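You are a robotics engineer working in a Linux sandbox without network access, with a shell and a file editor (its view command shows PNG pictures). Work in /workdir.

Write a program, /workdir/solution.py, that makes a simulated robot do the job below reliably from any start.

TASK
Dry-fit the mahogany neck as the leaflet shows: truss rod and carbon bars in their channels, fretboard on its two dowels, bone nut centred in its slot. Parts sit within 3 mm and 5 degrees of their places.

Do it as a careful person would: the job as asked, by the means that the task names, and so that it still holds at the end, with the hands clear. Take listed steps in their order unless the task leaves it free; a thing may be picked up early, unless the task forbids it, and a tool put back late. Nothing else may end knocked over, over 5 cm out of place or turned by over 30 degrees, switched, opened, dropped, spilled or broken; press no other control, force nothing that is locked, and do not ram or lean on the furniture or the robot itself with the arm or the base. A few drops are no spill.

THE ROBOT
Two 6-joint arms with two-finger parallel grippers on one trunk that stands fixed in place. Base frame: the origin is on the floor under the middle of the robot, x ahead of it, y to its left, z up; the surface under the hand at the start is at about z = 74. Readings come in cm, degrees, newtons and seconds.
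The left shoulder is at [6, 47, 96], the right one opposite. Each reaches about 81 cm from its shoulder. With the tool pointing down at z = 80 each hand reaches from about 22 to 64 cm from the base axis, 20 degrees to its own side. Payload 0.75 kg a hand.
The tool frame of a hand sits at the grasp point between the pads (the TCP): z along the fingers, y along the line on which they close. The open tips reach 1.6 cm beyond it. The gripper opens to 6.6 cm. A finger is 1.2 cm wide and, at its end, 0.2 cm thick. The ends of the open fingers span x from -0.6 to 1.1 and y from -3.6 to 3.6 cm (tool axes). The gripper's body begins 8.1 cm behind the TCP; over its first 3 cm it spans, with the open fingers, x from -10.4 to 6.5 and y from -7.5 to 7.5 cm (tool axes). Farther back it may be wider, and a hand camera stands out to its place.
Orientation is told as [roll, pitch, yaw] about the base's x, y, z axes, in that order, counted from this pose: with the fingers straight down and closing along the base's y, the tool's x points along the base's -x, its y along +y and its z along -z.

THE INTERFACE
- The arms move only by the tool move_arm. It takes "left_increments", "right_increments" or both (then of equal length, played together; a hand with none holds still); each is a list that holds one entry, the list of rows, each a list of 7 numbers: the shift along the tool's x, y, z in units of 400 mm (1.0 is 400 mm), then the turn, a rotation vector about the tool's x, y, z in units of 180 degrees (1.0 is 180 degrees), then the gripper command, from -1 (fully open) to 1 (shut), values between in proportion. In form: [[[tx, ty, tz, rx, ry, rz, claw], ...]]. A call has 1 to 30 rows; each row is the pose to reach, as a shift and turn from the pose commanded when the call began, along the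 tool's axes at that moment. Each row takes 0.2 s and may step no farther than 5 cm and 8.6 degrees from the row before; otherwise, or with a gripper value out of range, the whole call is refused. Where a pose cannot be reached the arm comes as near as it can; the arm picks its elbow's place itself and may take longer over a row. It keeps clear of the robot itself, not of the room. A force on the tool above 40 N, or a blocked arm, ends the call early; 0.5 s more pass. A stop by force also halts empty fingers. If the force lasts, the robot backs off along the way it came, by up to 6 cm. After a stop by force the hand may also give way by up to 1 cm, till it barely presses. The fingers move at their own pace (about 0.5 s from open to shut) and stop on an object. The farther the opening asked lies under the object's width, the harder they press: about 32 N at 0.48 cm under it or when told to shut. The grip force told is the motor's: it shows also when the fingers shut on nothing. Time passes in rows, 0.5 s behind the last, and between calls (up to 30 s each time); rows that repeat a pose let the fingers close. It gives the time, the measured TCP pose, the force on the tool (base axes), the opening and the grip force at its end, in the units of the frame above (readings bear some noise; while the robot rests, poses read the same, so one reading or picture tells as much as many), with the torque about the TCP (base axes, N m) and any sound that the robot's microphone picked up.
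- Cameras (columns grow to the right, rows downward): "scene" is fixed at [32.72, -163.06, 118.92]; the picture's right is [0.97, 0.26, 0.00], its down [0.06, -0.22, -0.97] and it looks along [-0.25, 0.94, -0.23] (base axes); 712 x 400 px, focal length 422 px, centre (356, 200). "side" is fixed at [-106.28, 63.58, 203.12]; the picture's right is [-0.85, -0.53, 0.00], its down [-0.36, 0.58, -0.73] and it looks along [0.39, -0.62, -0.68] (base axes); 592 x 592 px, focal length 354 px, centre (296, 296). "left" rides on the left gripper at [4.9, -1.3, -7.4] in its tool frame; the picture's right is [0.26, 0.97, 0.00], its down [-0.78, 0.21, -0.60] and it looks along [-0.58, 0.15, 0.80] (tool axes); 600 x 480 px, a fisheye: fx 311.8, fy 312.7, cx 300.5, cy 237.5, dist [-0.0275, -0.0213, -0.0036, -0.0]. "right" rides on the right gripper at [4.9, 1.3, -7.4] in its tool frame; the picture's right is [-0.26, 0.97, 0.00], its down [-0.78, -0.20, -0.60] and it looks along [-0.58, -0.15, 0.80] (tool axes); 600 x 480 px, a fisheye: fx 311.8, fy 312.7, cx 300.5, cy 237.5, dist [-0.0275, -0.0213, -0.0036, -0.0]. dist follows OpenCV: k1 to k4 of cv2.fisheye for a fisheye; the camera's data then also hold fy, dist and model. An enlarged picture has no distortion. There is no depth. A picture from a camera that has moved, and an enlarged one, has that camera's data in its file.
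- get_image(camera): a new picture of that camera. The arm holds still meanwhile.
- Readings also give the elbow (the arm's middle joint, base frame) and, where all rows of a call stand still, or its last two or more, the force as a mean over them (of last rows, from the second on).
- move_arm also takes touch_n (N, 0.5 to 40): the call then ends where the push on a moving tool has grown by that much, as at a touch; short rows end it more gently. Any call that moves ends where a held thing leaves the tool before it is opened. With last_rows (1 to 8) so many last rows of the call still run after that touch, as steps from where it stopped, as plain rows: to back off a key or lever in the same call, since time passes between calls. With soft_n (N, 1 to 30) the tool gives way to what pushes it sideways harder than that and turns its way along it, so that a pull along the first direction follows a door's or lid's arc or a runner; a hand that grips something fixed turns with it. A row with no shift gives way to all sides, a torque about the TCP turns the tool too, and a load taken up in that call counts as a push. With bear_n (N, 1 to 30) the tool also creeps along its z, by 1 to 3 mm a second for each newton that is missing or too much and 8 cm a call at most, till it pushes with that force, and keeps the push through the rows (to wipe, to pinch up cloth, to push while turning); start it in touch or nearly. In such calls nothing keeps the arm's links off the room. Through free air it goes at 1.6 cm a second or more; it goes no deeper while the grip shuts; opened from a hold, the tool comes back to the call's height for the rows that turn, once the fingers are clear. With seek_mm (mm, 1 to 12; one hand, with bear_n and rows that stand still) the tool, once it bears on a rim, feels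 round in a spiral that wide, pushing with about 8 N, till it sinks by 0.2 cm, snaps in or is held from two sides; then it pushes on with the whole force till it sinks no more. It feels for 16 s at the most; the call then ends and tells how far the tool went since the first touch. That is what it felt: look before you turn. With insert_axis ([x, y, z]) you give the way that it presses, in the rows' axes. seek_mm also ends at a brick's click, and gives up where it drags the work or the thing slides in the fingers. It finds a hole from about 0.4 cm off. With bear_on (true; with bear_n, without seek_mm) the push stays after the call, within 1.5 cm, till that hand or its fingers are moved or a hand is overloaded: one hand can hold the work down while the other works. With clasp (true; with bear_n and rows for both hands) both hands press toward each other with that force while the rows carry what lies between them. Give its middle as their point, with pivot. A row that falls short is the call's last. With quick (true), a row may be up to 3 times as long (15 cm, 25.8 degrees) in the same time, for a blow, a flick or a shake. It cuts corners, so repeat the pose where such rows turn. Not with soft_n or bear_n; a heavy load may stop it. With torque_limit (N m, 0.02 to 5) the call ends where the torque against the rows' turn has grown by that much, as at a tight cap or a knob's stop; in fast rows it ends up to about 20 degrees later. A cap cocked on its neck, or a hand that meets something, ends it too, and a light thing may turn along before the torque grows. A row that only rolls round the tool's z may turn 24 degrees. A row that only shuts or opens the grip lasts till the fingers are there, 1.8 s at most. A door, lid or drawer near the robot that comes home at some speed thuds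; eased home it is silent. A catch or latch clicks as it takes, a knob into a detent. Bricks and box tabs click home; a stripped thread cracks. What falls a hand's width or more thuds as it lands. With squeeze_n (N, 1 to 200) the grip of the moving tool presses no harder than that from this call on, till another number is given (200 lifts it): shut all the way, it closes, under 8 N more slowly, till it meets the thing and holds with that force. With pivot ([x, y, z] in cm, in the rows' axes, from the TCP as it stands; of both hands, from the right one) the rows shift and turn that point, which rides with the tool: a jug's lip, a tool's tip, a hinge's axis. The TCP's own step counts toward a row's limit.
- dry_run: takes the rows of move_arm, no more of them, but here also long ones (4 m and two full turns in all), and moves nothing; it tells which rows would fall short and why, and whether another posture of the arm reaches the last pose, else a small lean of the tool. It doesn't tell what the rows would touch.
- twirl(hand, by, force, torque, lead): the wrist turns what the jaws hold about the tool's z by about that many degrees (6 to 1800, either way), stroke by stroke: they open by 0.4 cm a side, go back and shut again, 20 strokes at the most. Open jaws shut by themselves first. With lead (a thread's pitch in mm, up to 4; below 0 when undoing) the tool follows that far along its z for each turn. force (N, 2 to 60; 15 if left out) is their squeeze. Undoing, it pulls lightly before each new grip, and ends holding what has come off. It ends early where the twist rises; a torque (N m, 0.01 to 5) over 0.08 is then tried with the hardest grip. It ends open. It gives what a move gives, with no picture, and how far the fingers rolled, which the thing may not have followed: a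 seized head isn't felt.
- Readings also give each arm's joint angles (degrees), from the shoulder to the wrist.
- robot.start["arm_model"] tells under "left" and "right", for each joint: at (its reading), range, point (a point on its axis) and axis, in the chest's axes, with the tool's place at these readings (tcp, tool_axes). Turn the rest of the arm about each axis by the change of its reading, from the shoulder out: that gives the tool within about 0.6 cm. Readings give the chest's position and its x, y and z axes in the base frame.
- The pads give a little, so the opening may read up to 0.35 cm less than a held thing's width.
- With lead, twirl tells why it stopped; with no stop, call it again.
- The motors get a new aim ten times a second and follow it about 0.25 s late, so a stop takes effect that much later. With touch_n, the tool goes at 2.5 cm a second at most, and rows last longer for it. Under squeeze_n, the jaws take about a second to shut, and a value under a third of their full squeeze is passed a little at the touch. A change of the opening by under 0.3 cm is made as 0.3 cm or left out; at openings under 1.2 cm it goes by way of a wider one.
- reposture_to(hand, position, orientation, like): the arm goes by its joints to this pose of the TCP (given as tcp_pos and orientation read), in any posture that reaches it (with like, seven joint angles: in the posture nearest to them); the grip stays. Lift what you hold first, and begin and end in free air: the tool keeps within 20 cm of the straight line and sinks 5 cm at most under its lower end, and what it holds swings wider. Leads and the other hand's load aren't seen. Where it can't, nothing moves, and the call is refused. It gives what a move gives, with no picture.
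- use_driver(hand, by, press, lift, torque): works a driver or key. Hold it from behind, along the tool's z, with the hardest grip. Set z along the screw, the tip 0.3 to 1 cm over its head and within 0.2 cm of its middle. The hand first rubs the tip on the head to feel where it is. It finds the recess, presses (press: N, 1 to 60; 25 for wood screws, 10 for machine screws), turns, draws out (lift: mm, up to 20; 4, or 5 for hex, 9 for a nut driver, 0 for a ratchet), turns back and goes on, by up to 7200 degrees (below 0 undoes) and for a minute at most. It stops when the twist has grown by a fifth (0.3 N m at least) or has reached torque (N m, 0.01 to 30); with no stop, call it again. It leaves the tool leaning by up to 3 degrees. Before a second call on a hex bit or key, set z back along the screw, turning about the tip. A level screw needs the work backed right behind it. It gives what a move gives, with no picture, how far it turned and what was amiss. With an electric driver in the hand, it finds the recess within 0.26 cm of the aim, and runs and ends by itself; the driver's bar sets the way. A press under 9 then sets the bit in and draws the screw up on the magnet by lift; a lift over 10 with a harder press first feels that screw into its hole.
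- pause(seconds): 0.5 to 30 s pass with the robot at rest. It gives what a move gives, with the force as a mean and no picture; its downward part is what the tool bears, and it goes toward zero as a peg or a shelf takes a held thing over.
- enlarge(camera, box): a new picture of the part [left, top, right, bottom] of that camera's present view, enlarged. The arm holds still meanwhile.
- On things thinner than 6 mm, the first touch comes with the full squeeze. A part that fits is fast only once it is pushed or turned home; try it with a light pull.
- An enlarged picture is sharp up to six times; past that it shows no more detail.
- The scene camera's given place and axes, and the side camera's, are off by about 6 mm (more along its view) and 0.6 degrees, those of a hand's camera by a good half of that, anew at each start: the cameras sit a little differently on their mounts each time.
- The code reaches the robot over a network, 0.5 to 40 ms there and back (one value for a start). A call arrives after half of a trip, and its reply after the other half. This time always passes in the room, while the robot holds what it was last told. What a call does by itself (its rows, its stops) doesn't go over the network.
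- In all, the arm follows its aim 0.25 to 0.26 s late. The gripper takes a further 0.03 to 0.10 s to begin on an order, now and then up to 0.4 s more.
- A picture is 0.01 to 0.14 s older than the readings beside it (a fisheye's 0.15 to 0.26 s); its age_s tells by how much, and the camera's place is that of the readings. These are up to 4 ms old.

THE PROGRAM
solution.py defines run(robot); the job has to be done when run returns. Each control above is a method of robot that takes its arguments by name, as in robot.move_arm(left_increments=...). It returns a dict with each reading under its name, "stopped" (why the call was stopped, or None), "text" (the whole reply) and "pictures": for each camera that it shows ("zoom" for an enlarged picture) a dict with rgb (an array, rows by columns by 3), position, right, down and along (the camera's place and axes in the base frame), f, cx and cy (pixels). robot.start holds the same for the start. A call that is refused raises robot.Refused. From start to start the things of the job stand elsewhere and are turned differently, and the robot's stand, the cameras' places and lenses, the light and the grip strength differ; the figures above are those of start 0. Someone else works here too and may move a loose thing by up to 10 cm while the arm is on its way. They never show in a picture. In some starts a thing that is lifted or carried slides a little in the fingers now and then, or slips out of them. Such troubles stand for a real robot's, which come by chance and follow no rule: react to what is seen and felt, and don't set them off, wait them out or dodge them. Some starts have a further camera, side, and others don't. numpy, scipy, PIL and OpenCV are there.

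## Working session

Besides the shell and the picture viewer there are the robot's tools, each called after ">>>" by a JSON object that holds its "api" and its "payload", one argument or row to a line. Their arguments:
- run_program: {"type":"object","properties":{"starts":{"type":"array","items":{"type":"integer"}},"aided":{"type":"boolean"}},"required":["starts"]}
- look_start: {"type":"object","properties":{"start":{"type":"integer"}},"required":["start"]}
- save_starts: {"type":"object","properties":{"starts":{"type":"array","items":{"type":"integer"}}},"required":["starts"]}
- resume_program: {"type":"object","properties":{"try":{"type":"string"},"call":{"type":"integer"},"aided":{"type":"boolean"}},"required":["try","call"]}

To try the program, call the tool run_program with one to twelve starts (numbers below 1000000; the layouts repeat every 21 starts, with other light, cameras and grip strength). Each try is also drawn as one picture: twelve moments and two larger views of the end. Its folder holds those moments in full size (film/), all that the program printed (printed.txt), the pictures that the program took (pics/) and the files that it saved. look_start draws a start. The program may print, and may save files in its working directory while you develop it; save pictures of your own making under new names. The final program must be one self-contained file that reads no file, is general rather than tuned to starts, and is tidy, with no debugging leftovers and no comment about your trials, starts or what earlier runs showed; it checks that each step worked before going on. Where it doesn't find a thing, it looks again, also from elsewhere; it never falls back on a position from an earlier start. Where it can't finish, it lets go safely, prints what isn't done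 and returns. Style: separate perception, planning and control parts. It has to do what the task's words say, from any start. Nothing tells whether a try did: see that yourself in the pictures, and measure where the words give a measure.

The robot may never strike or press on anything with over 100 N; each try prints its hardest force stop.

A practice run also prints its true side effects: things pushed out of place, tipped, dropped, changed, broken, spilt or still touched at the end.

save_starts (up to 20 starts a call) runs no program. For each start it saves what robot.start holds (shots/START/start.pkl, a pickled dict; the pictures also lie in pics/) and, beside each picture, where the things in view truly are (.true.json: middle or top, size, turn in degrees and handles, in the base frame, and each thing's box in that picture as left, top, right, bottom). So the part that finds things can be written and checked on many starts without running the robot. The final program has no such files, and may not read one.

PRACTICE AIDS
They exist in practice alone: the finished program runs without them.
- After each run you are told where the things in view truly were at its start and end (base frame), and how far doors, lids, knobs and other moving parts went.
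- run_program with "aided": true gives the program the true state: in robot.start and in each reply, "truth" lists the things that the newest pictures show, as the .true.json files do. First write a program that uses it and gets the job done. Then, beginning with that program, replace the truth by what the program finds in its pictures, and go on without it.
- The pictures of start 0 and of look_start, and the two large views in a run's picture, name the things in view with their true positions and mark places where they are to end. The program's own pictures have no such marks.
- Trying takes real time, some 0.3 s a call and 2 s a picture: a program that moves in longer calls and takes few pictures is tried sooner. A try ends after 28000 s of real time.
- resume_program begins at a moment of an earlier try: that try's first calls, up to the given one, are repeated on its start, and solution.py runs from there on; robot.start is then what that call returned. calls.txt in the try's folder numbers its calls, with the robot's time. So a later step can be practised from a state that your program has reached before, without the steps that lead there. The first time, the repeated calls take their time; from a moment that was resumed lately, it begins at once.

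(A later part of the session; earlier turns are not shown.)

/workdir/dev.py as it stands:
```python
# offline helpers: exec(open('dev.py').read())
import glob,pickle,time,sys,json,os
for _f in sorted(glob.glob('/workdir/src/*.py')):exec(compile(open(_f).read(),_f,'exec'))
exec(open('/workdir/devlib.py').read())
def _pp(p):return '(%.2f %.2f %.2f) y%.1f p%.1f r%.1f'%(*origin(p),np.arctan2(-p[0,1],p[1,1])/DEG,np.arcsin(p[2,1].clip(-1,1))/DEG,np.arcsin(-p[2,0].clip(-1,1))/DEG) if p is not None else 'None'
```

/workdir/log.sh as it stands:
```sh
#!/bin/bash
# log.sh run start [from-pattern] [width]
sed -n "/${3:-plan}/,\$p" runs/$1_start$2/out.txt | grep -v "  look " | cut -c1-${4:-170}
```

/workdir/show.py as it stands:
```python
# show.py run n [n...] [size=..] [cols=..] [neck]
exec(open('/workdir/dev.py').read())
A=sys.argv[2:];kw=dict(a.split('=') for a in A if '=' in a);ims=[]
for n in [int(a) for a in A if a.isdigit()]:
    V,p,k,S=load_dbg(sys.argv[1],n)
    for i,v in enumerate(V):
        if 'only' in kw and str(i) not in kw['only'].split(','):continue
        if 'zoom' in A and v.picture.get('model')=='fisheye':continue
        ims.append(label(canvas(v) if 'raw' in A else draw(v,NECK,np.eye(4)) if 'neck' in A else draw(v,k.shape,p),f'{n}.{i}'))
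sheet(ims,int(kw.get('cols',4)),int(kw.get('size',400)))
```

>>> {"api": "run_program", "payload": {
  "starts": [13,3,10],
  "aided": true
}}

```text
start 13: the program ran to its end; ended at 1186 s after 827 calls; force stops 1, the hardest at 44 N; side effects: none; picture: runs/024_start13/film.png
truly, at the start (base frame, cm): blue truss rod middle [33.5, -13.0, 75.8], turned -90.0 degrees; carbon bar middle [25.1, -13.0, 75.7], turned -90.0 degrees; carbon bar middle [29.3, -13.0, 75.7], turned -90.0 degrees; dotted fretboard middle [54.7, -10.6, 75.7], turned -90.0 degrees; black dowel middle [34.4, 10.6, 74.9], turned -82.0 degrees; black dowel middle [36.1, -6.3, 74.9], turned 133.0 degrees; bone top nut middle [50.1, -4.8, 74.6], turned 116.0 degrees; dowel block middle [29.5, 19.0, 75.0], turned -90.0 degrees; mahogany neck middle [43.0, -5.4, 76.0], turned -90.0 degrees; rod rest middle [29.3, -13.0, 74.8], turned -90.0 degrees; gold speed knob middle [33.5, -47.3, 76.5], turned 90.0 degrees; thumbwheel post middle [39.3, -47.5, 76.5], turned 90.0 degrees; gold speed knob middle [27.7, -47.3, 76.5], turned 90.0 degrees; tailpiece stud middle [44.5, -47.5, 76.3], turned 90.0 degrees; fretboard rest middle [54.7, -10.6, 74.7], turned -90.0 degrees; cream switch tip middle [33.5, -52.5, 77.0], turned 90.0 degrees
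truly, at the end (base frame, cm): blue truss rod middle [33.5, -13.0, 75.8], turned -90.0 degrees; carbon bar middle [25.1, -13.0, 75.7], turned -90.0 degrees; carbon bar middle [29.3, -13.0, 75.7], turned -90.0 degrees; dotted fretboard middle [43.0, -14.8, 77.9], turned -90.0 degrees; black dowel middle [44.2, 7.7, 76.9], turned 76.0 degrees; bone top nut middle [50.1, -4.8, 74.6], turned 116.0 degrees; gold speed knob middle [27.7, -47.3, 76.5], turned 90.0 degrees; gold speed knob middle [33.5, -47.3, 76.5], turned 90.0 degrees; gold speed knob middle [27.7, -52.5, 76.5], turned 90.0 degrees; cream switch tip middle [33.5, -52.5, 77.0], turned 90.0 degrees; brown pickup box right lid wing middle [28.2, 50.7, 74.1], turned to 0.0 degrees (shut 90.0, open 0.0); thumbwheel post middle [39.3, -47.5, 76.5], turned 90.0 degrees; brown pickup box lid flap middle [39.5, 41.2, 74.1], turned to 0.0 degrees (shut 90.0, open 0.0); gold speed knob middle [27.7, -57.7, 76.5], turned 90.0 degrees; thumbwheel post middle [39.3, -52.5, 76.5], turned 90.0 degrees; knurled switch nut middle [33.5, -57.7, 76.7], turned 90.0 degrees
truly, parts that move: brown pickup box right lid wing turns from 90 (shut) to 0 (open) degrees: 0 at the start, 0 to 0 on the way, 0 at the end; brown pickup box lid flap turns from 90 (shut) to 0 (open) degrees: 0 at the start, 0 to 0 on the way, 0 at the end; brown pickup box lid turns from 90 (shut) to 0 (open) degrees: 0 at the start, 0 to 0 on the way, 0 at the end; brown pickup box right back ear turns from 90 (shut) to 0 (open) degrees: 0 at the start, 0 to 0 on the way, 0 at the end; brown pickup box back wall turns from 90 (shut) to 0 (open) degrees: -0 at the start, -0 to -0 on the way, -0 at the end; brown pickup box left lid wing turns from 90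 (shut) to 0 (open) degrees: 0 at the start, 0 to 0 on the way, 0 at the end

start 3: the program ran to its end; ended at 958 s after 662 calls; force stops 0; side effects: none; picture: runs/024_start3/film.png
truly, at the start (base frame, cm): blue truss rod middle [37.6, -26.8, 75.8], turned -83.0 degrees; carbon bar middle [29.3, -27.8, 75.7], turned -83.0 degrees; carbon bar middle [33.5, -27.3, 75.7], turned -83.0 degrees; dotted fretboard middle [60.4, -31.2, 75.7], turned -87.0 degrees; black dowel middle [53.9, -1.7, 74.9], turned -90.0 degrees; black dowel middle [41.4, 2.2, 74.9], turned 89.0 degrees; bone top nut middle [29.3, 12.9, 74.6], turned 49.0 degrees; dowel block middle [34.5, 4.0, 75.0], turned -90.0 degrees; rod rest middle [33.5, -27.3, 74.8], turned -83.0 degrees; mahogany neck middle [48.0, -20.4, 76.0], turned -90.0 degrees; brown pickup box lid flap middle [44.5, 26.2, 74.1], turned to 0.0 degrees (shut 90.0, open 0.0); fretboard rest middle [60.4, -31.2, 74.7], turned -87.0 degrees; gold speed knob middle [38.5, -62.3, 76.5], turned 90.0 degrees; gold speed knob middle [32.7, -62.3, 76.5], turned 90.0 degrees; thumbwheel post middle [44.3, -62.5, 76.5], turned 90.0 degrees; brown pickup box right lid wing middle [33.3, 35.7, 74.1], turned to 0.0 degrees (shut 90.0, open 0.0)
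truly, at the end (base frame, cm): blue truss rod middle [37.6, -26.8, 75.8], turned -83.0 degrees; carbon bar middle [29.3, -27.8, 75.7], turned -83.0 degrees; carbon bar middle [33.5, -27.3, 75.7], turned -83.0 degrees; dotted fretboard middle [48.0, -28.9, 77.4], turned -90.0 degrees; bone top nut middle [29.3, 12.9, 74.6], turned 49.0 degrees; brown pickup box right lid wing middle [33.3, 35.7, 74.1], turned to 0.0 degrees (shut 90.0, open 0.0); brown pickup box right back ear middle [32.2, 46.4, 74.1], turned to 0.0 degrees (shut 90.0, open 0.0); rod rest middle [33.5, -27.3, 74.8], turned -83.0 degrees; brown pickup box right side middle [32.2, 57.2, 74.1], turned to 0.0 degrees (shut 90.0, open 0.0); brown pickup box lid middle [44.5, 36.0, 74.1], turned to 0.0 degrees (shut 90.0, open 0.0); brown pickup box back wall middle [44.5, 46.3, 74.1], turned to -0.0 degrees (shut 90.0, open 0.0); gold speed knob middle [32.7, -62.3, 76.5], turned 90.0 degrees; brown pickup box lid flap middle [44.5, 26.2, 74.1], turned to 0.0 degrees (shut 90.0, open 0.0); gold speed knob middle [38.5, -62.3, 76.5], turned 90.0 degrees; brown pickup box middle [44.5, 57.2, 74.1], turned -180.0 degrees; gold speed knob middle [32.7, -67.5, 76.5], turned 90.0 degrees
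truly, parts that move: brown pickup box lid flap turns from 90 (shut) to 0 (open) degrees: 0 at the start, 0 to 0 on the way, 0 at the end; brown pickup box right lid wing turns from 90 (shut) to 0 (open) degrees: 0 at the start, 0 to 0 on the way, 0 at the end; brown pickup box right back ear turns from 90 (shut) to 0 (open) degrees: 0 at the start, 0 to 0 on the way, 0 at the end; brown pickup box right side turns from 90 (shut) to 0 (open) degrees: 0 at the start, 0 to 0 on the way, 0 at the end; brown pickup box lid turns from 90 (shut) to 0 (open) degrees: 0 at the start, 0 to 0 on the way, 0 at the end; brown pickup box back wall turns from 90 (shut) to 0 (open) degrees: -0 at the start, -0 to -0 on the way, -0 at the end; brown pickup box left lid wing turns from 90 (shut) to 0 (open) degrees: 0 at the start, 0 to 0 on the way, 0 at the end; brown pickup box left back ear turns from 90 (shut) to 0 (open) degrees: 0 at the start, 0 to 0 on the way, 0 at the end

start 10: the program ran to its end; ended at 872 s after 588 calls; force stops 4, the hardest at 44 N; side effects: none; picture: runs/024_start10/film.png
truly, at the start (base frame, cm): blue truss rod middle [37.0, -22.4, 75.8], turned -94.0 degrees; carbon bar middle [28.6, -21.8, 75.7], turned -94.0 degrees; carbon bar middle [32.8, -22.1, 75.7], turned -94.0 degrees; dotted fretboard middle [60.1, -20.1, 75.7], turned -91.0 degrees; black dowel middle [36.0, 16.4, 74.9], turned 151.0 degrees; black dowel middle [41.8, -7.9, 74.9], turned -42.0 degrees; bone top nut middle [28.6, 5.3, 74.6], turned 103.0 degrees; dowel block middle [34.5, 9.0, 75.0], turned -90.0 degrees; rod rest middle [32.8, -22.1, 74.8], turned -94.0 degrees; mahogany neck middle [48.0, -15.4, 76.0], turned -90.0 degrees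; brown pickup box lid flap middle [44.5, 31.2, 74.1], turned to 0.0 degrees (shut 90.0, open 0.0); brown pickup box right lid wing middle [33.2, 40.7, 74.1], turned to 0.0 degrees (shut 90.0, open 0.0); fretboard rest middle [60.1, -20.1, 74.7], turned -91.0 degrees; brown pickup box lid middle [44.5, 41.1, 74.1], turned to 0.0 degrees (shut 90.0, open 0.0)
truly, at the end (base frame, cm): blue truss rod middle [37.0, -22.4, 75.8], turned -94.0 degrees; carbon bar middle [28.6, -21.8, 75.7], turned -94.0 degrees; carbon bar middle [32.8, -22.1, 75.7], turned -94.0 degrees; dotted fretboard middle [60.1, -20.1, 75.7], turned -91.0 degrees; black dowel middle [27.5, -44.1, 74.3], turned -45.0 degrees; bone top nut middle [28.6, 5.3, 74.6], turned 103.0 degrees; brown pickup box right lid wing middle [33.2, 40.7, 74.1], turned to 0.0 degrees (shut 90.0, open 0.0); brown pickup box right back ear middle [32.2, 51.4, 74.1], turned to 0.0 degrees (shut 90.0, open 0.0); gold speed knob middle [32.7, -57.3, 76.5], turned 90.0 degrees; rod rest middle [32.8, -22.1, 74.8], turned -94.0 degrees; gold speed knob middle [38.5, -57.3, 76.5], turned 90.0 degrees; brown pickup box lid middle [44.5, 41.1, 74.1], turned to 0.0 degrees (shut 90.0, open 0.0); brown pickup box lid flap middle [44.5, 31.2, 74.1], turned to 0.0 degrees (shut 90.0, open 0.0); gold speed knob middle [32.7, -62.5, 76.5], turned 90.0 degrees; brown pickup box back wall middle [44.5, 51.4, 74.1], turned to -0.0 degrees (shut 90.0, open 0.0); cream switch tip middle [38.5, -62.5, 77.0], turned 90.0 degrees
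truly, parts that move: brown pickup box lid flap turns from 90 (shut) to 0 (open) degrees: 0 at the start, 0 to 0 on the way, 0 at the end; brown pickup box right lid wing turns from 90 (shut) to 0 (open) degrees: 0 at the start, 0 to 0 on the way, 0 at the end; brown pickup box lid turns from 90 (shut) to 0 (open) degrees: 0 at the start, 0 to 0 on the way, 0 at the end; brown pickup box right back ear turns from 90 (shut) to 0 (open) degrees: 0 at the start, 0 to 0 on the way, 0 at the end; brown pickup box back wall turns from 90 (shut) to 0 (open) degrees: -0 at the start, -0 to -0 on the way, -0 at the end; brown pickup box right side turns from 90 (shut) to 0 (open) degrees: 0 at the start, 0 to 0 on the way, 0 at the end; brown pickup box left lid wing turns from 90 (shut) to 0 (open) degrees: 0 at the start, 0 to 0 on the way, 0 at the end
```

```bash
cd /workdir; ./log.sh 024 3 plan 190 | grep -v "cand\|found\|inspect" | head -100
```

```text
[ 46 c137 186s] plan dowel right cost 0.6 tip [0 -0.24 0.39] z [0 -0.34 -0.94] y [1 0 0] q [56 54 63 -10 47 34] [4 33 99 -22 53 113] to (1.25 -29.21 2.80) y-0.0
[ 50 c152 203s] measure dowel sup 0.85/164 x 0.65/60 (-6.64 22.70 0.87) y122.0 p-0.0 r-0.1 d [-0.03 0.02 0.01][0.8 0.8 0.7] w 1.68 T[-6.6 22.6 0.9] y179 t0
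      land 9/33 52/37 16/6 13/17 3/-11      land 6/-10 14/-13 21/-18 7/6
[ 51 c162 212s] gripped 0.47 24N
[ 55 c175 232s] measure dowel sup 0.79/94 x 0.69/49 (0.74 -28.56 5.41) y0.0 p-2.7 r0.9 d [-0.35 0.09 -0.1][-3.8 0.9 -0.3] w 0.47 T[0.7 -28.6 5.4] y57 t1
      land 25/-34 32/-18 17/-4 6/-9
[ 59 c189 246s] measure dowel sup 0.86/101 x 0.88/56 (1.17 -29.12 4.29) y-0.1 p0.1 r-0.7 d [-0.14 0.08 -0.15][-0.6 -0.1 0.2] w 0.47 T[1.2 -29.2 4.3] y57 t5
      land 10/-14 12/-3 7/9 3/2
[ 60 c192 251s] hover [-0.01 0.01 0.13] [-0.03 0 0.13]
[ 64 c203 265s] measure dowel sup 0.80/40 x 0.81/16 (1.21 -29.23 3.29) y0.2 p1.3 r-0.8 d [-0.12 0.03 -0.16][1.3 -0.2 0.3] w 0.47 T[1.3 -29.3 3.4] y56 t5
[ 65 c203 265s] felt 0.5632073873779557
[ 66 c204 270s] HALT right row 25 (right hand): the force on the tool changed by as much as was asked; the comm [-0.5, 1.2, 2.5] [] tip [1.36 -29.57 3.3]
[ 67 c204 270s] hover [0.12 -0.06 0.26] [0.1 -0.05 0.26]
[ 71 c216 282s] measure dowel sup 0.92/59 x 1.00/38 (1.27 -29.22 2.73) y0.7 p-1.4 r-2.1 d [0.02 -0.01 -0.07][-1.4 -2.1 0.7] w 1.56 T[1.2 -29.3 2.8] y43 t0
[ 72 c216 282s] OFFSETS [0.05 -0.03 -0.07] [-0.02 0.02 -0.08]
[ 73 c216 282s] plan dowel right cost 1.2 tip [0 -0.22 0.43] z [0 -0.5 -0.87] y [1 0 0] q [42 58 56 1 36 6] [49 47 74 -31 44 73] to (1.25 13.15 2.80) y90.0
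[ 77 c231 301s] measure dowel sup 0.91/167 x 0.77/60 (5.92 18.77 0.83) y128.9 p0.3 r-0.0 d [0.02 0.02 -0.06][-0.4 0 -1.3] w 1.56 T[5.9 18.7 0.9] y0 t0
      land 14/4 12/-7 24/-51 2/11      land 8/14 9/10 13/18 9/19 2/-4
[ 78 c241 312s] gripped 0.47 24N
[ 82 c256 338s] measure dowel sup 0.72/89 x 0.50/42 (1.07 13.07 5.51) y90.4 p-1.0 r0.5 d [-0.22 -0.16 -0.19][-0.8 -0.6 0.4] w 0.47 T[1.1 13 5.4] y-40 t0
      land 18/-30 47/-3 24/-16 25/-47 17/-18 5/2
[ 86 c272 360s] measure dowel sup 0.96/98 x 0.95/42 (1.16 13.12 4.04) y89.9 p-1.7 r-0.2 d [-0.05 -0.02 -0.29][-0.3 -1.6 -0.2] w 0.47 T[1.1 13.1 4] y-41 t1
      land 12/11 12/-9 15/14 7/-2 14/-5 17/-14 9/-15 7/-18 7/15
[ 87 c280 375s] hover [-0.01 -0.02 0] [-0.07 -0.03 0]
[ 91 c293 400s] measure dowel sup 0.74/19 x 1.00/6 (1.30 13.18 3.07) y89.7 p-2.5 r-0.7 d [0.09 0.02 -0.25][0.3 -0.8 -0.1] w 0.47 T[1.2 13.1 3.1] y-41 t1
[ 92 c293 400s] felt 0.3520728227925578
[ 93 c294 406s] HALT right  [-4.0, -6.4, 10.4] [] tip [1.54 13.26 3.44]
[ 94 c294 406s] hover [0.07 0.1 0.34] [0.01 0.09 0.34]
[ 98 c306 419s] measure dowel sup 0.94/72 x 1.00/38 (1.30 13.21 2.74) y90.6 p-1.5 r-2.0 d [0.05 0.06 -0.06][2 -1.5 0.6] w 1.60 T[1.3 13.1 2.8] y-46 t0
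[ 99 c306 419s] OFFSETS [0.07 0.09 -0.06] [0.02 0.02 -0.07]
[100 c306 419s] plan fretboard right cost 0.4 tip [0 0 -0.2] z [0 0 -1] y [1 0 0] q [15 59 50 3 73 103] [22 35 93 3 53 114] to (0.00 -8.54 3.40) y-0.0
[104 c322 435s] measure fretboard sup 0.95/2568 x 0.94/1469 (12.41 -10.71 1.77) y3.4 p-0.1 r-0.1 d [0.02 0 0.18][-0.2 -1 0] w 6.59 T[12.4 -10.8 1.7] y3 t0
      land 23/4 25/31 24/-26 8/-12      land 10/-14 5/-6 13/20 19/25 21/-15 24/-26 6/8 12/10 27/29 7/-5
[105 c337 450s] gripped 4.99 24N
[109 c352 472s] measure fretboard sup 0.83/1878 x 0.81/1156 (-0.32 -8.60 5.78) y0.1 p-1.3 r0.2 d [-0.2 -0.11 -0.23][0.2 0.3 -0.2] w 4.99 T[-0.3 -8.6 5.8] y0 t1
      land 4/-43 58/-32 35/-26 19/-16 12/15
[113 c369 490s] measure fretboard sup 0.90/1893 x 0.88/1153 (-0.24 -8.36 4.55) y-0.3 p-1.1 r-0.4 d [-0.23 0.17 -0.25][-0.1 0.4 0] w 4.99 T[-0.2 -8.5 4.6] y0 t1
      land 35/16 13/-22 6/8 9/9
[114 c372 495s] hover [0.03 0.03 0.09] [0.09 0.03 0.1] [0.06 0.03 0.06]
[118 c385 511s] measure fretboard sup 0.93/2318 x 0.91/1491 (0.05 -8.50 3.74) y0.2 p-0.6 r-0.5 d [-0.09 -0.07 -0.27][0.6 0.1 0.1] w 4.99 T[0.1 -8.7 3.7] y0 t1
[119 c385 511s] OFFSETS [-0.04 0.04 0.12] [0.14 0.04 0.57] [0.05 0.02 0.31]
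[123 c398 530s] measure fretboard sup 0.91/2386 x 0.88/1543 (0.18 -8.36 3.75) y0.5 p-0.7 r0.1 d [-0.03 0.18 0.07][-0.2 1.3 0.2] w 4.99 T[0.2 -8.6 3.7] y0 t1
[124 c398 530s] OFFSETS [-0.01 0.18 0.09] [0.36 0.19 0.59] [0.18 0.15 0.35]
[128 c411 552s] measure fretboard sup 0.83/2451 x 0.85/1584 (0.28 -8.26 3.75) y0.6 p-0.6 r-0.3 d [-0.02 0.11 0.29][-0.1 -0.1 0.1] w 4.99 T[0.3 -8.5 3.7] y0 t1
[129 c411 552s] OFFSETS [0.05 0.29 0.13] [0.5 0.29 0.57] [0.28 0.25 0.34]
      land 22/-38 27/-156 5/32
[133 c426 570s] measure fretboard sup 0.88/1640 x 0.84/994 (-0.22 -8.55 4.44) y0.0 p-1.1 r-0.8 d [-0.18 -0.06 -0.25][-0.3 0.5 -0.1] w 4.99 T[-0.2 -8.7 4.4] y0 t1
      land 7/27 18/-9 10/-13 7/-18 10/-6 18/-6 14/5 15/-7 23/10 5/12 9/-8 8/-6
[134 c437 588s] hover [-0.17 0.03 0.2] [-0.07 0.03 0.21] [-0.12 0.02 0.14]
[138 c451 612s] measure fretboard sup 0.85/2385 x 0.79/1478 (-0.10 -8.26 3.46) y0.2 p0.0 r-0.9 d [-0.15 0.13 -0.07][1.5 -0.2 0] w 4.99 T[-0.1 -8.5 3.4] y0 t1
[139 c451 612s] OFFSETS [-0.16 0.29 0.08] [-0.04 0.29 0.08] [-0.1 0.28 0.02]
[143 c465 635s] measure fretboard sup 0.82/2418 x 0.76/1501 (-0.11 -8.24 3.46) y0.1 p-0.1 r-1.2 d [-0.07 0.1 -0.01][-0.2 0.1 0] w 4.99 T[-0.1 -8.5 3.4] y0 t1
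[144 c465 635s] OFFSETS [-0.14 0.3 0.04] [-0.06 0.3 0.12] [-0.1 0.29 0.01]
[148 c479 658s] measure fretboard sup 0.81/2413 x 0.75/1501 (-0.10 -8.24 3.42) y0.1 p-0.1 r-0.4 d [-0.07 0.08 0.05][0 0.9 0] w 4.99 T[-0.1 -8.5 3.4] y0 t0
[149 c479 658s] OFFSETS [-0.14 0.31 0] [-0.06 0.31 0.07] [-0.1 0.3 0.01]
      land 22/-25 86/-156 12/22 5/29
[153 c495 677s] measure fretboard sup 0.84/1665 x 0.77/1020 (-0.19 -8.48 4.61) y0.0 p-0.7 r-0.9 d [-0.16 0 -0.14][0 0.4 0] w 4.99 T[-0.2 -8.7 4.6] y0 t1
      land 6/24 10/24 12/15 12/5 9/-8 8/13 12/-12 20/-9 15/-14 12/11 17/17 9/-6 3/-7
[154 c507 696s] hover [-0.13 -0.03 0.19] [-0.17 -0.03 0.22] [-0.15 -0.03 0.14]
[158 c521 718s] measure fretboard sup 0.80/2384 x 0.74/1482 (0.05 -8.35 3.54) y0.1 p-0.3 r-0.9 d [-0.1 0.04 -0.09][1.1 -0.1 0.1] w 4.99 T[0.1 -8.5 3.5] y0 t1
[159 c521 718s] OFFSETS [0.03 0.19 0.06] [0.07 0.19 0.25] [0.05 0.19 0.1]
[163 c535 740s] measure fretboard sup 0.81/2382 x 0.75/1484 (-0.00 -8.29 3.57) y0.2 p-0.1 r-1.2 d [-0.1 0.15 0.02][0.1 0 0.1] w 4.99 T[0 -8.5 3.5] y0 t1
[164 c535 740s] OFFSETS [-0.06 0.25 0.14] [0.06 0.25 0.25] [0.01 0.24 0.12]
[168 c550 752s] measure fretboard sup 0.79/2580 x 0.73/1551 (0.04 -8.35 3.44) y0.1 p-0.1 r0.1 d [0.04 0.19 0.04][-0.1 0.1 0.1] w 6.08 T[0 -8.5 3.4] y0 t0
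[169 c550 752s] OFFSETS [0.01 0.19 -0.01] [0.07 0.19 0.08] [0.04 0.19 0.04]
[170 c550 752s] plan nut right cost 2.0 tip [0 0.4 0.51] z [0 0.62 -0.79] y [1 0 0] q [80 62 57 -53 51 -123] [54 48 77 -45 43 -91] to (0.00 15.28 3.40) y-90.0
[171 c555 763s] HALT right  [-0.6, -7.4, 6.0] ['right hand out of reach, approached as far as the arm can'] tip [-19.33 34.93 8.83]
Setback: the right arm stopped: right hand out of reach, approached as far as the arm can.
[198 c654 881s] plan nut right cost 2.1 tip [0 0.4 0.51] z [0 0.62 -0.79] y [1 0 0] q [80 64 53 -50 55 -127] [54 48 77 -45 44 -91] to (0.00 15.28 3.40) y-90.0
[199 c658 886s] HALT right  [-1.6, -11.3, 7.8] ['right hand out of reach, approached as far as the arm can'] tip [-15.82 32.11 7.92]
Setback: the right arm stopped: right hand out of reach, approached as far as the arm can.
Not fitted: nut.
[199 c662 890s] END
```

```bash
cd /workdir; sed -n '/\[100 /,/\[169 /p' runs/024_start3/out.txt | grep "look\|measure" | cut -c1-150; python3 show.py 024_start3 168 cols=4 size=480
```

```text
[101 c314 428s]   look left n3 sup 0.97/377 x 1.00/23 d [-0.04 -0.03  0.05  0.1  -0.1  -0.  ] [0.2] eye [ 9. 25. 31.]
[102 c319 433s]   look left n3 sup 0.94/461 x 0.94/16 d [ 0.02  0.03 -0.07  0.08  0.17  0.16] [0.16] eye [-14.   8.  18.]
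[103 c322 435s]   look right n3 sup 0.90/193 x 1.00/5 d [-0.08 -0.1  -0.1  -0.03  0.13 -0.08] [0.16] eye [14. -6. 14.]
[104 c322 435s] measure fretboard sup 0.95/2568 x 0.94/1469 (12.41 -10.71 1.77) y3.4 p-0.1 r-0.1 d [0.02 0 0.18][-0.2 -1 0] w 6.59 T[12.4 -10.8 1.7] y
[106 c344 464s]   look left n2 sup 0.97/255 x 0.99/72 d [-0.08  0.09 -0.03 -0.21 -0.35  0.01] [0.17] eye [-2. 19. 24.]
[107 c349 470s]   look left n3 sup 0.68/650 x 0.92/92 d [-0.05  0.05  0.01 -0.09 -0.01 -0.11] [0.16] eye [-22.  18.  18.]
[108 c352 472s]   look right n3 sup 0.70/91 x 1.00/4 d [-0.01 -0.01  0.08  0.15  0.03 -0.02] [0.15] eye [ 1. -3. 14.]
[109 c352 472s] measure fretboard sup 0.83/1878 x 0.81/1156 (-0.32 -8.60 5.78) y0.1 p-1.3 r0.2 d [-0.2 -0.11 -0.23][0.2 0.3 -0.2] w 4.99 T[-0.3 -8.6 5
[110 c362 482s]   look left n3 sup 0.64/504 x 0.86/87 d [ 0.03  0.03 -0.03 -0.    0.05 -0.01] [0.16] eye [-22.  18.  17.]
[111 c366 488s]   look left n2 sup 0.93/337 x 0.96/78 d [-0.18  0.1  -0.05 -0.25 -0.45 -0.09] [0.19] eye [-3. 21. 30.]
[112 c369 489s]   look right n3 sup 0.90/133 x 0.88/8 d [ 0.02 -0.13  0.    0.1  -0.01 -0.06] [0.15] eye [ 1. -3. 13.]
[113 c369 490s] measure fretboard sup 0.90/1893 x 0.88/1153 (-0.24 -8.36 4.55) y-0.3 p-1.1 r-0.4 d [-0.23 0.17 -0.25][-0.1 0.4 0] w 4.99 T[-0.2 -8.5 4
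[115 c377 500s]   look left n2 sup 0.92/319 x 1.00/67 d [ 0.06 -0.   -0.1  -0.03  0.1   0.09] [0.18] eye [-3. 21. 29.]
[116 c382 509s]   look left n3 sup 0.93/432 x 0.83/133 d [ 0.01  0.02 -0.    0.15 -0.05 -0.05] [0.14] eye [-0. 31. 12.]
[117 c385 511s]   look right n3 sup 0.96/134 x 0.71/7 d [ 0.04 -0.1  -0.01  0.02  0.15  0.03] [0.15] eye [ 1. -3. 13.]
[118 c385 511s] measure fretboard sup 0.93/2318 x 0.91/1491 (0.05 -8.50 3.74) y0.2 p-0.6 r-0.5 d [-0.09 -0.07 -0.27][0.6 0.1 0.1] w 4.99 T[0.1 -8.7 3.
[120 c391 520s]   look left n3 sup 0.95/565 x 0.85/132 d [-0.07  0.02  0.04  0.04 -0.15  0.06] [0.14] eye [-0. 31. 12.]
[121 c395 528s]   look left n2 sup 0.89/333 x 0.96/82 d [ 0.03  0.04 -0.01 -0.15  0.03  0.04] [0.18] eye [-3. 21. 29.]
[122 c398 530s]   look right n3 sup 0.97/160 x 1.00/12 d [-0.02 -0.15 -0.    0.07  0.05  0.02] [0.15] eye [ 1. -3. 13.]
[123 c398 530s] measure fretboard sup 0.91/2386 x 0.88/1543 (0.18 -8.36 3.75) y0.5 p-0.7 r0.1 d [-0.03 0.18 0.07][-0.2 1.3 0.2] w 4.99 T[0.2 -8.6 3.7]
[125 c403 539s]   look left n2 sup 0.87/258 x 1.00/51 d [ 0.02 -0.02 -0.03 -0.02  0.    0.03] [0.16] eye [-2. 19. 22.]
[126 c408 550s]   look left n3 sup 0.96/500 x 0.83/98 d [ 0.1  -0.03 -0.05 -0.01  0.43  0.  ] [0.14] eye [-1. 31. 12.]
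[127 c411 552s]   look right n3 sup 0.88/261 x 0.82/11 d [-0.02 -0.09  0.09  0.25 -0.06  0.09] [0.15] eye [ 1. -3. 12.]
[128 c411 552s] measure fretboard sup 0.83/2451 x 0.85/1584 (0.28 -8.26 3.75) y0.6 p-0.6 r-0.3 d [-0.02 0.11 0.29][-0.1 -0.1 0.1] w 4.99 T[0.3 -8.5 3.
[130 c419 563s]   look left n2 sup 0.83/379 x 0.94/88 d [-0.04  0.1   0.04 -0.26 -0.21  0.15] [0.15] eye [ 6. 28. 17.]
[131 c423 568s]   look left n2 sup 0.75/280 x 0.94/72 d [ 0.03  0.06 -0.05 -0.01 -0.05  0.04] [0.18] eye [-14.  16.  26.]
[132 c426 570s]   look right n3 sup 0.98/130 x 1.00/6 d [ 0.03 -0.04 -0.04 -0.06  0.18 -0.  ] [0.15] eye [ 1. -3. 13.]
[133 c426 570s] measure fretboard sup 0.88/1640 x 0.84/994 (-0.22 -8.55 4.44) y0.0 p-1.1 r-0.8 d [-0.18 -0.06 -0.25][-0.3 0.5 -0.1] w 4.99 T[-0.2 -8.7
[135 c443 601s]   look left n3 sup 0.94/349 x 0.97/62 d [-0.02  0.    0.12 -0.02  0.23  0.02] [0.16] eye [-19.  18.  20.]
[136 c448 609s]   look left n3 sup 0.94/299 x 0.88/109 d [ 0.    0.02 -0.01  0.01  0.01 -0.03] [0.16] eye [ 0. 25. 19.]
[137 c451 611s]   look right n3 sup 0.97/137 x 1.00/11 d [ 0.03 -0.09 -0.   -0.01  0.14 -0.01] [0.15] eye [ 1. -3. 12.]
[138 c451 612s] measure fretboard sup 0.85/2385 x 0.79/1478 (-0.10 -8.26 3.46) y0.2 p0.0 r-0.9 d [-0.15 0.13 -0.07][1.5 -0.2 0] w 4.99 T[-0.1 -8.5 3.4
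[140 c457 624s]   look left n3 sup 0.95/280 x 0.90/92 d [ 0.01 -0.   -0.01  0.    0.03 -0.  ] [0.16] eye [ 0. 25. 19.]
[141 c462 633s]   look left n3 sup 0.94/232 x 0.87/60 d [ 0.05 -0.01  0.07  0.13  0.21  0.04] [0.16] eye [-19.  17.  21.]
[142 c465 635s]   look right n3 sup 0.98/149 x 1.00/16 d [ 0.02 -0.09 -0.02  0.01  0.14 -0.01] [0.15] eye [ 1. -3. 12.]
[143 c465 635s] measure fretboard sup 0.82/2418 x 0.76/1501 (-0.11 -8.24 3.46) y0.1 p-0.1 r-1.2 d [-0.07 0.1 -0.01][-0.2 0.1 0] w 4.99 T[-0.1 -8.5 3.4
[145 c471 648s]   look left n3 sup 0.92/257 x 0.88/60 d [ 0.04 -0.    0.05  0.06  0.17 -0.  ] [0.16] eye [-19.  18.  20.]
[146 c476 655s]   look left n3 sup 0.95/316 x 0.88/108 d [-0.01 -0.01 -0.02  0.01 -0.04 -0.01] [0.16] eye [ 0. 25. 19.]
[147 c479 657s]   look right n3 sup 0.98/149 x 1.00/17 d [ 0.01 -0.1  -0.04 -0.    0.17 -0.02] [0.15] eye [ 1. -3. 12.]
[148 c479 658s] measure fretboard sup 0.81/2413 x 0.75/1501 (-0.10 -8.24 3.42) y0.1 p-0.1 r-0.4 d [-0.07 0.08 0.05][0 0.9 0] w 4.99 T[-0.1 -8.5 3.4] y
[150 c488 670s]   look left n2 sup 0.76/371 x 0.90/78 d [-0.05  0.07 -0.01 -0.17 -0.18  0.1 ] [0.15] eye [ 6. 28. 17.]
[151 c492 675s]   look left n2 sup 0.80/272 x 0.92/72 d [-0.    0.02 -0.05 -0.03 -0.1  -0.02] [0.18] eye [-14.  16.  26.]
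[152 c495 677s]   look right n3 sup 1.00/143 x 1.00/7 d [ 0.   -0.03 -0.02 -0.01  0.13 -0.  ] [0.15] eye [ 1. -3. 13.]
[153 c495 677s] measure fretboard sup 0.84/1665 x 0.77/1020 (-0.19 -8.48 4.61) y0.0 p-0.7 r-0.9 d [-0.16 0 -0.14][0 0.4 0] w 4.99 T[-0.2 -8.7 4.6] y0 
[155 c513 708s]   look left n3 sup 0.87/349 x 0.79/62 d [ 0.   -0.02 -0.01  0.03 -0.    0.01] [0.16] eye [-19.  18.  20.]
[156 c518 715s]   look left n3 sup 0.94/371 x 0.90/105 d [-0.04  0.02  0.04  0.01 -0.12 -0.01] [0.16] eye [ 0. 25. 19.]
[157 c521 717s]   look right n3 sup 0.96/131 x 1.00/9 d [ 0.   -0.02 -0.03  0.01  0.15  0.01] [0.15] eye [ 1. -3. 12.]
[158 c521 718s] measure fretboard sup 0.80/2384 x 0.74/1482 (0.05 -8.35 3.54) y0.1 p-0.3 r-0.9 d [-0.1 0.04 -0.09][1.1 -0.1 0.1] w 4.99 T[0.1 -8.5 3.5
[160 c527 730s]   look left n3 sup 0.94/368 x 0.90/104 d [-0.01  0.02  0.01 -0.01  0.   -0.04] [0.16] eye [ 0. 25. 19.]
[161 c532 737s]   look left n3 sup 0.89/351 x 0.80/60 d [ 0.    0.03 -0.03 -0.05 -0.04 -0.04] [0.16] eye [-19.  17.  21.]
[162 c535 739s]   look right n3 sup 0.97/143 x 1.00/15 d [ 0.02 -0.07  0.01  0.03  0.14  0.01] [0.15] eye [ 1. -3. 12.]
[163 c535 740s] measure fretboard sup 0.81/2382 x 0.75/1484 (-0.00 -8.29 3.57) y0.2 p-0.1 r-1.2 d [-0.1 0.15 0.02][0.1 0 0.1] w 4.99 T[0 -8.5 3.5] y0 
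[165 c542 745s]   look left n3 sup 0.91/279 x 0.83/60 d [ 0.   -0.03  0.04  0.05  0.08  0.07] [0.16] eye [-19.  17.  20.]
[166 c547 749s]   look left n3 sup 0.93/391 x 0.90/142 d [-0.03 -0.02 -0.07 -0.01 -0.09 -0.01] [0.16] eye [ 0. 25. 19.]
[167 c550 751s]   look right n3 sup 1.00/248 x 0.95/19 d [ 0.01 -0.04 -0.    0.08  0.03 -0.01] [0.15] eye [ 1. -2. 16.]
[168 c550 752s] measure fretboard sup 0.79/2580 x 0.73/1551 (0.04 -8.35 3.44) y0.1 p-0.1 r0.1 d [0.04 0.19 0.04][-0.1 0.1 0.1] w 6.08 T[0 -8.5 3.4] y0
```

View /workdir/v/a.png

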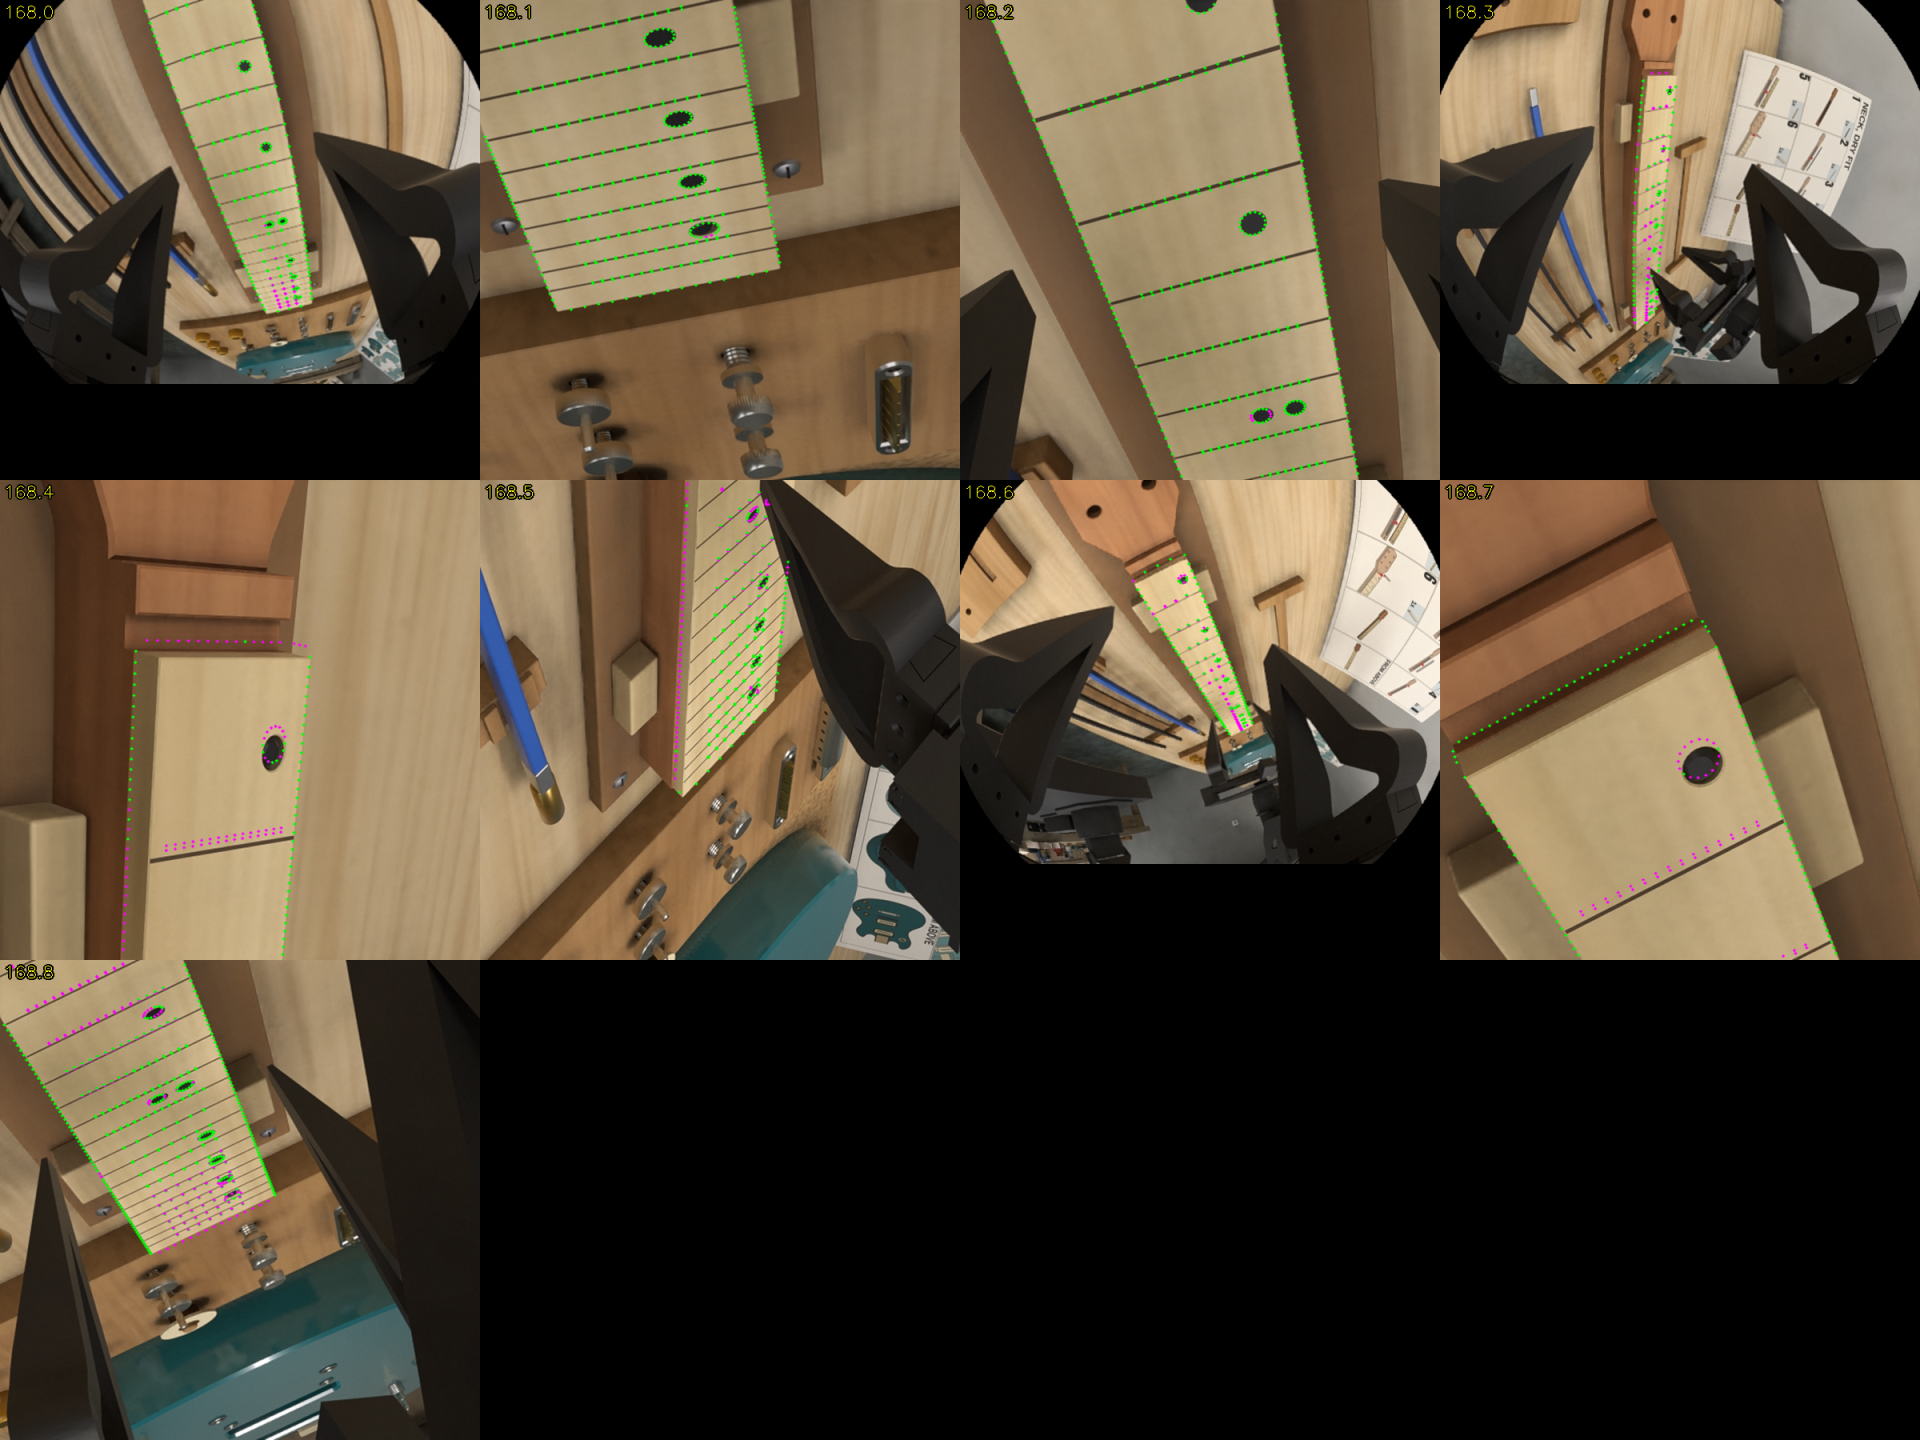

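```bash
cd /workdir; python3 show.py 024_start3 168 neck only=0,1,2,4,5,7 cols=3 size=600
```

```text
(no output)
```

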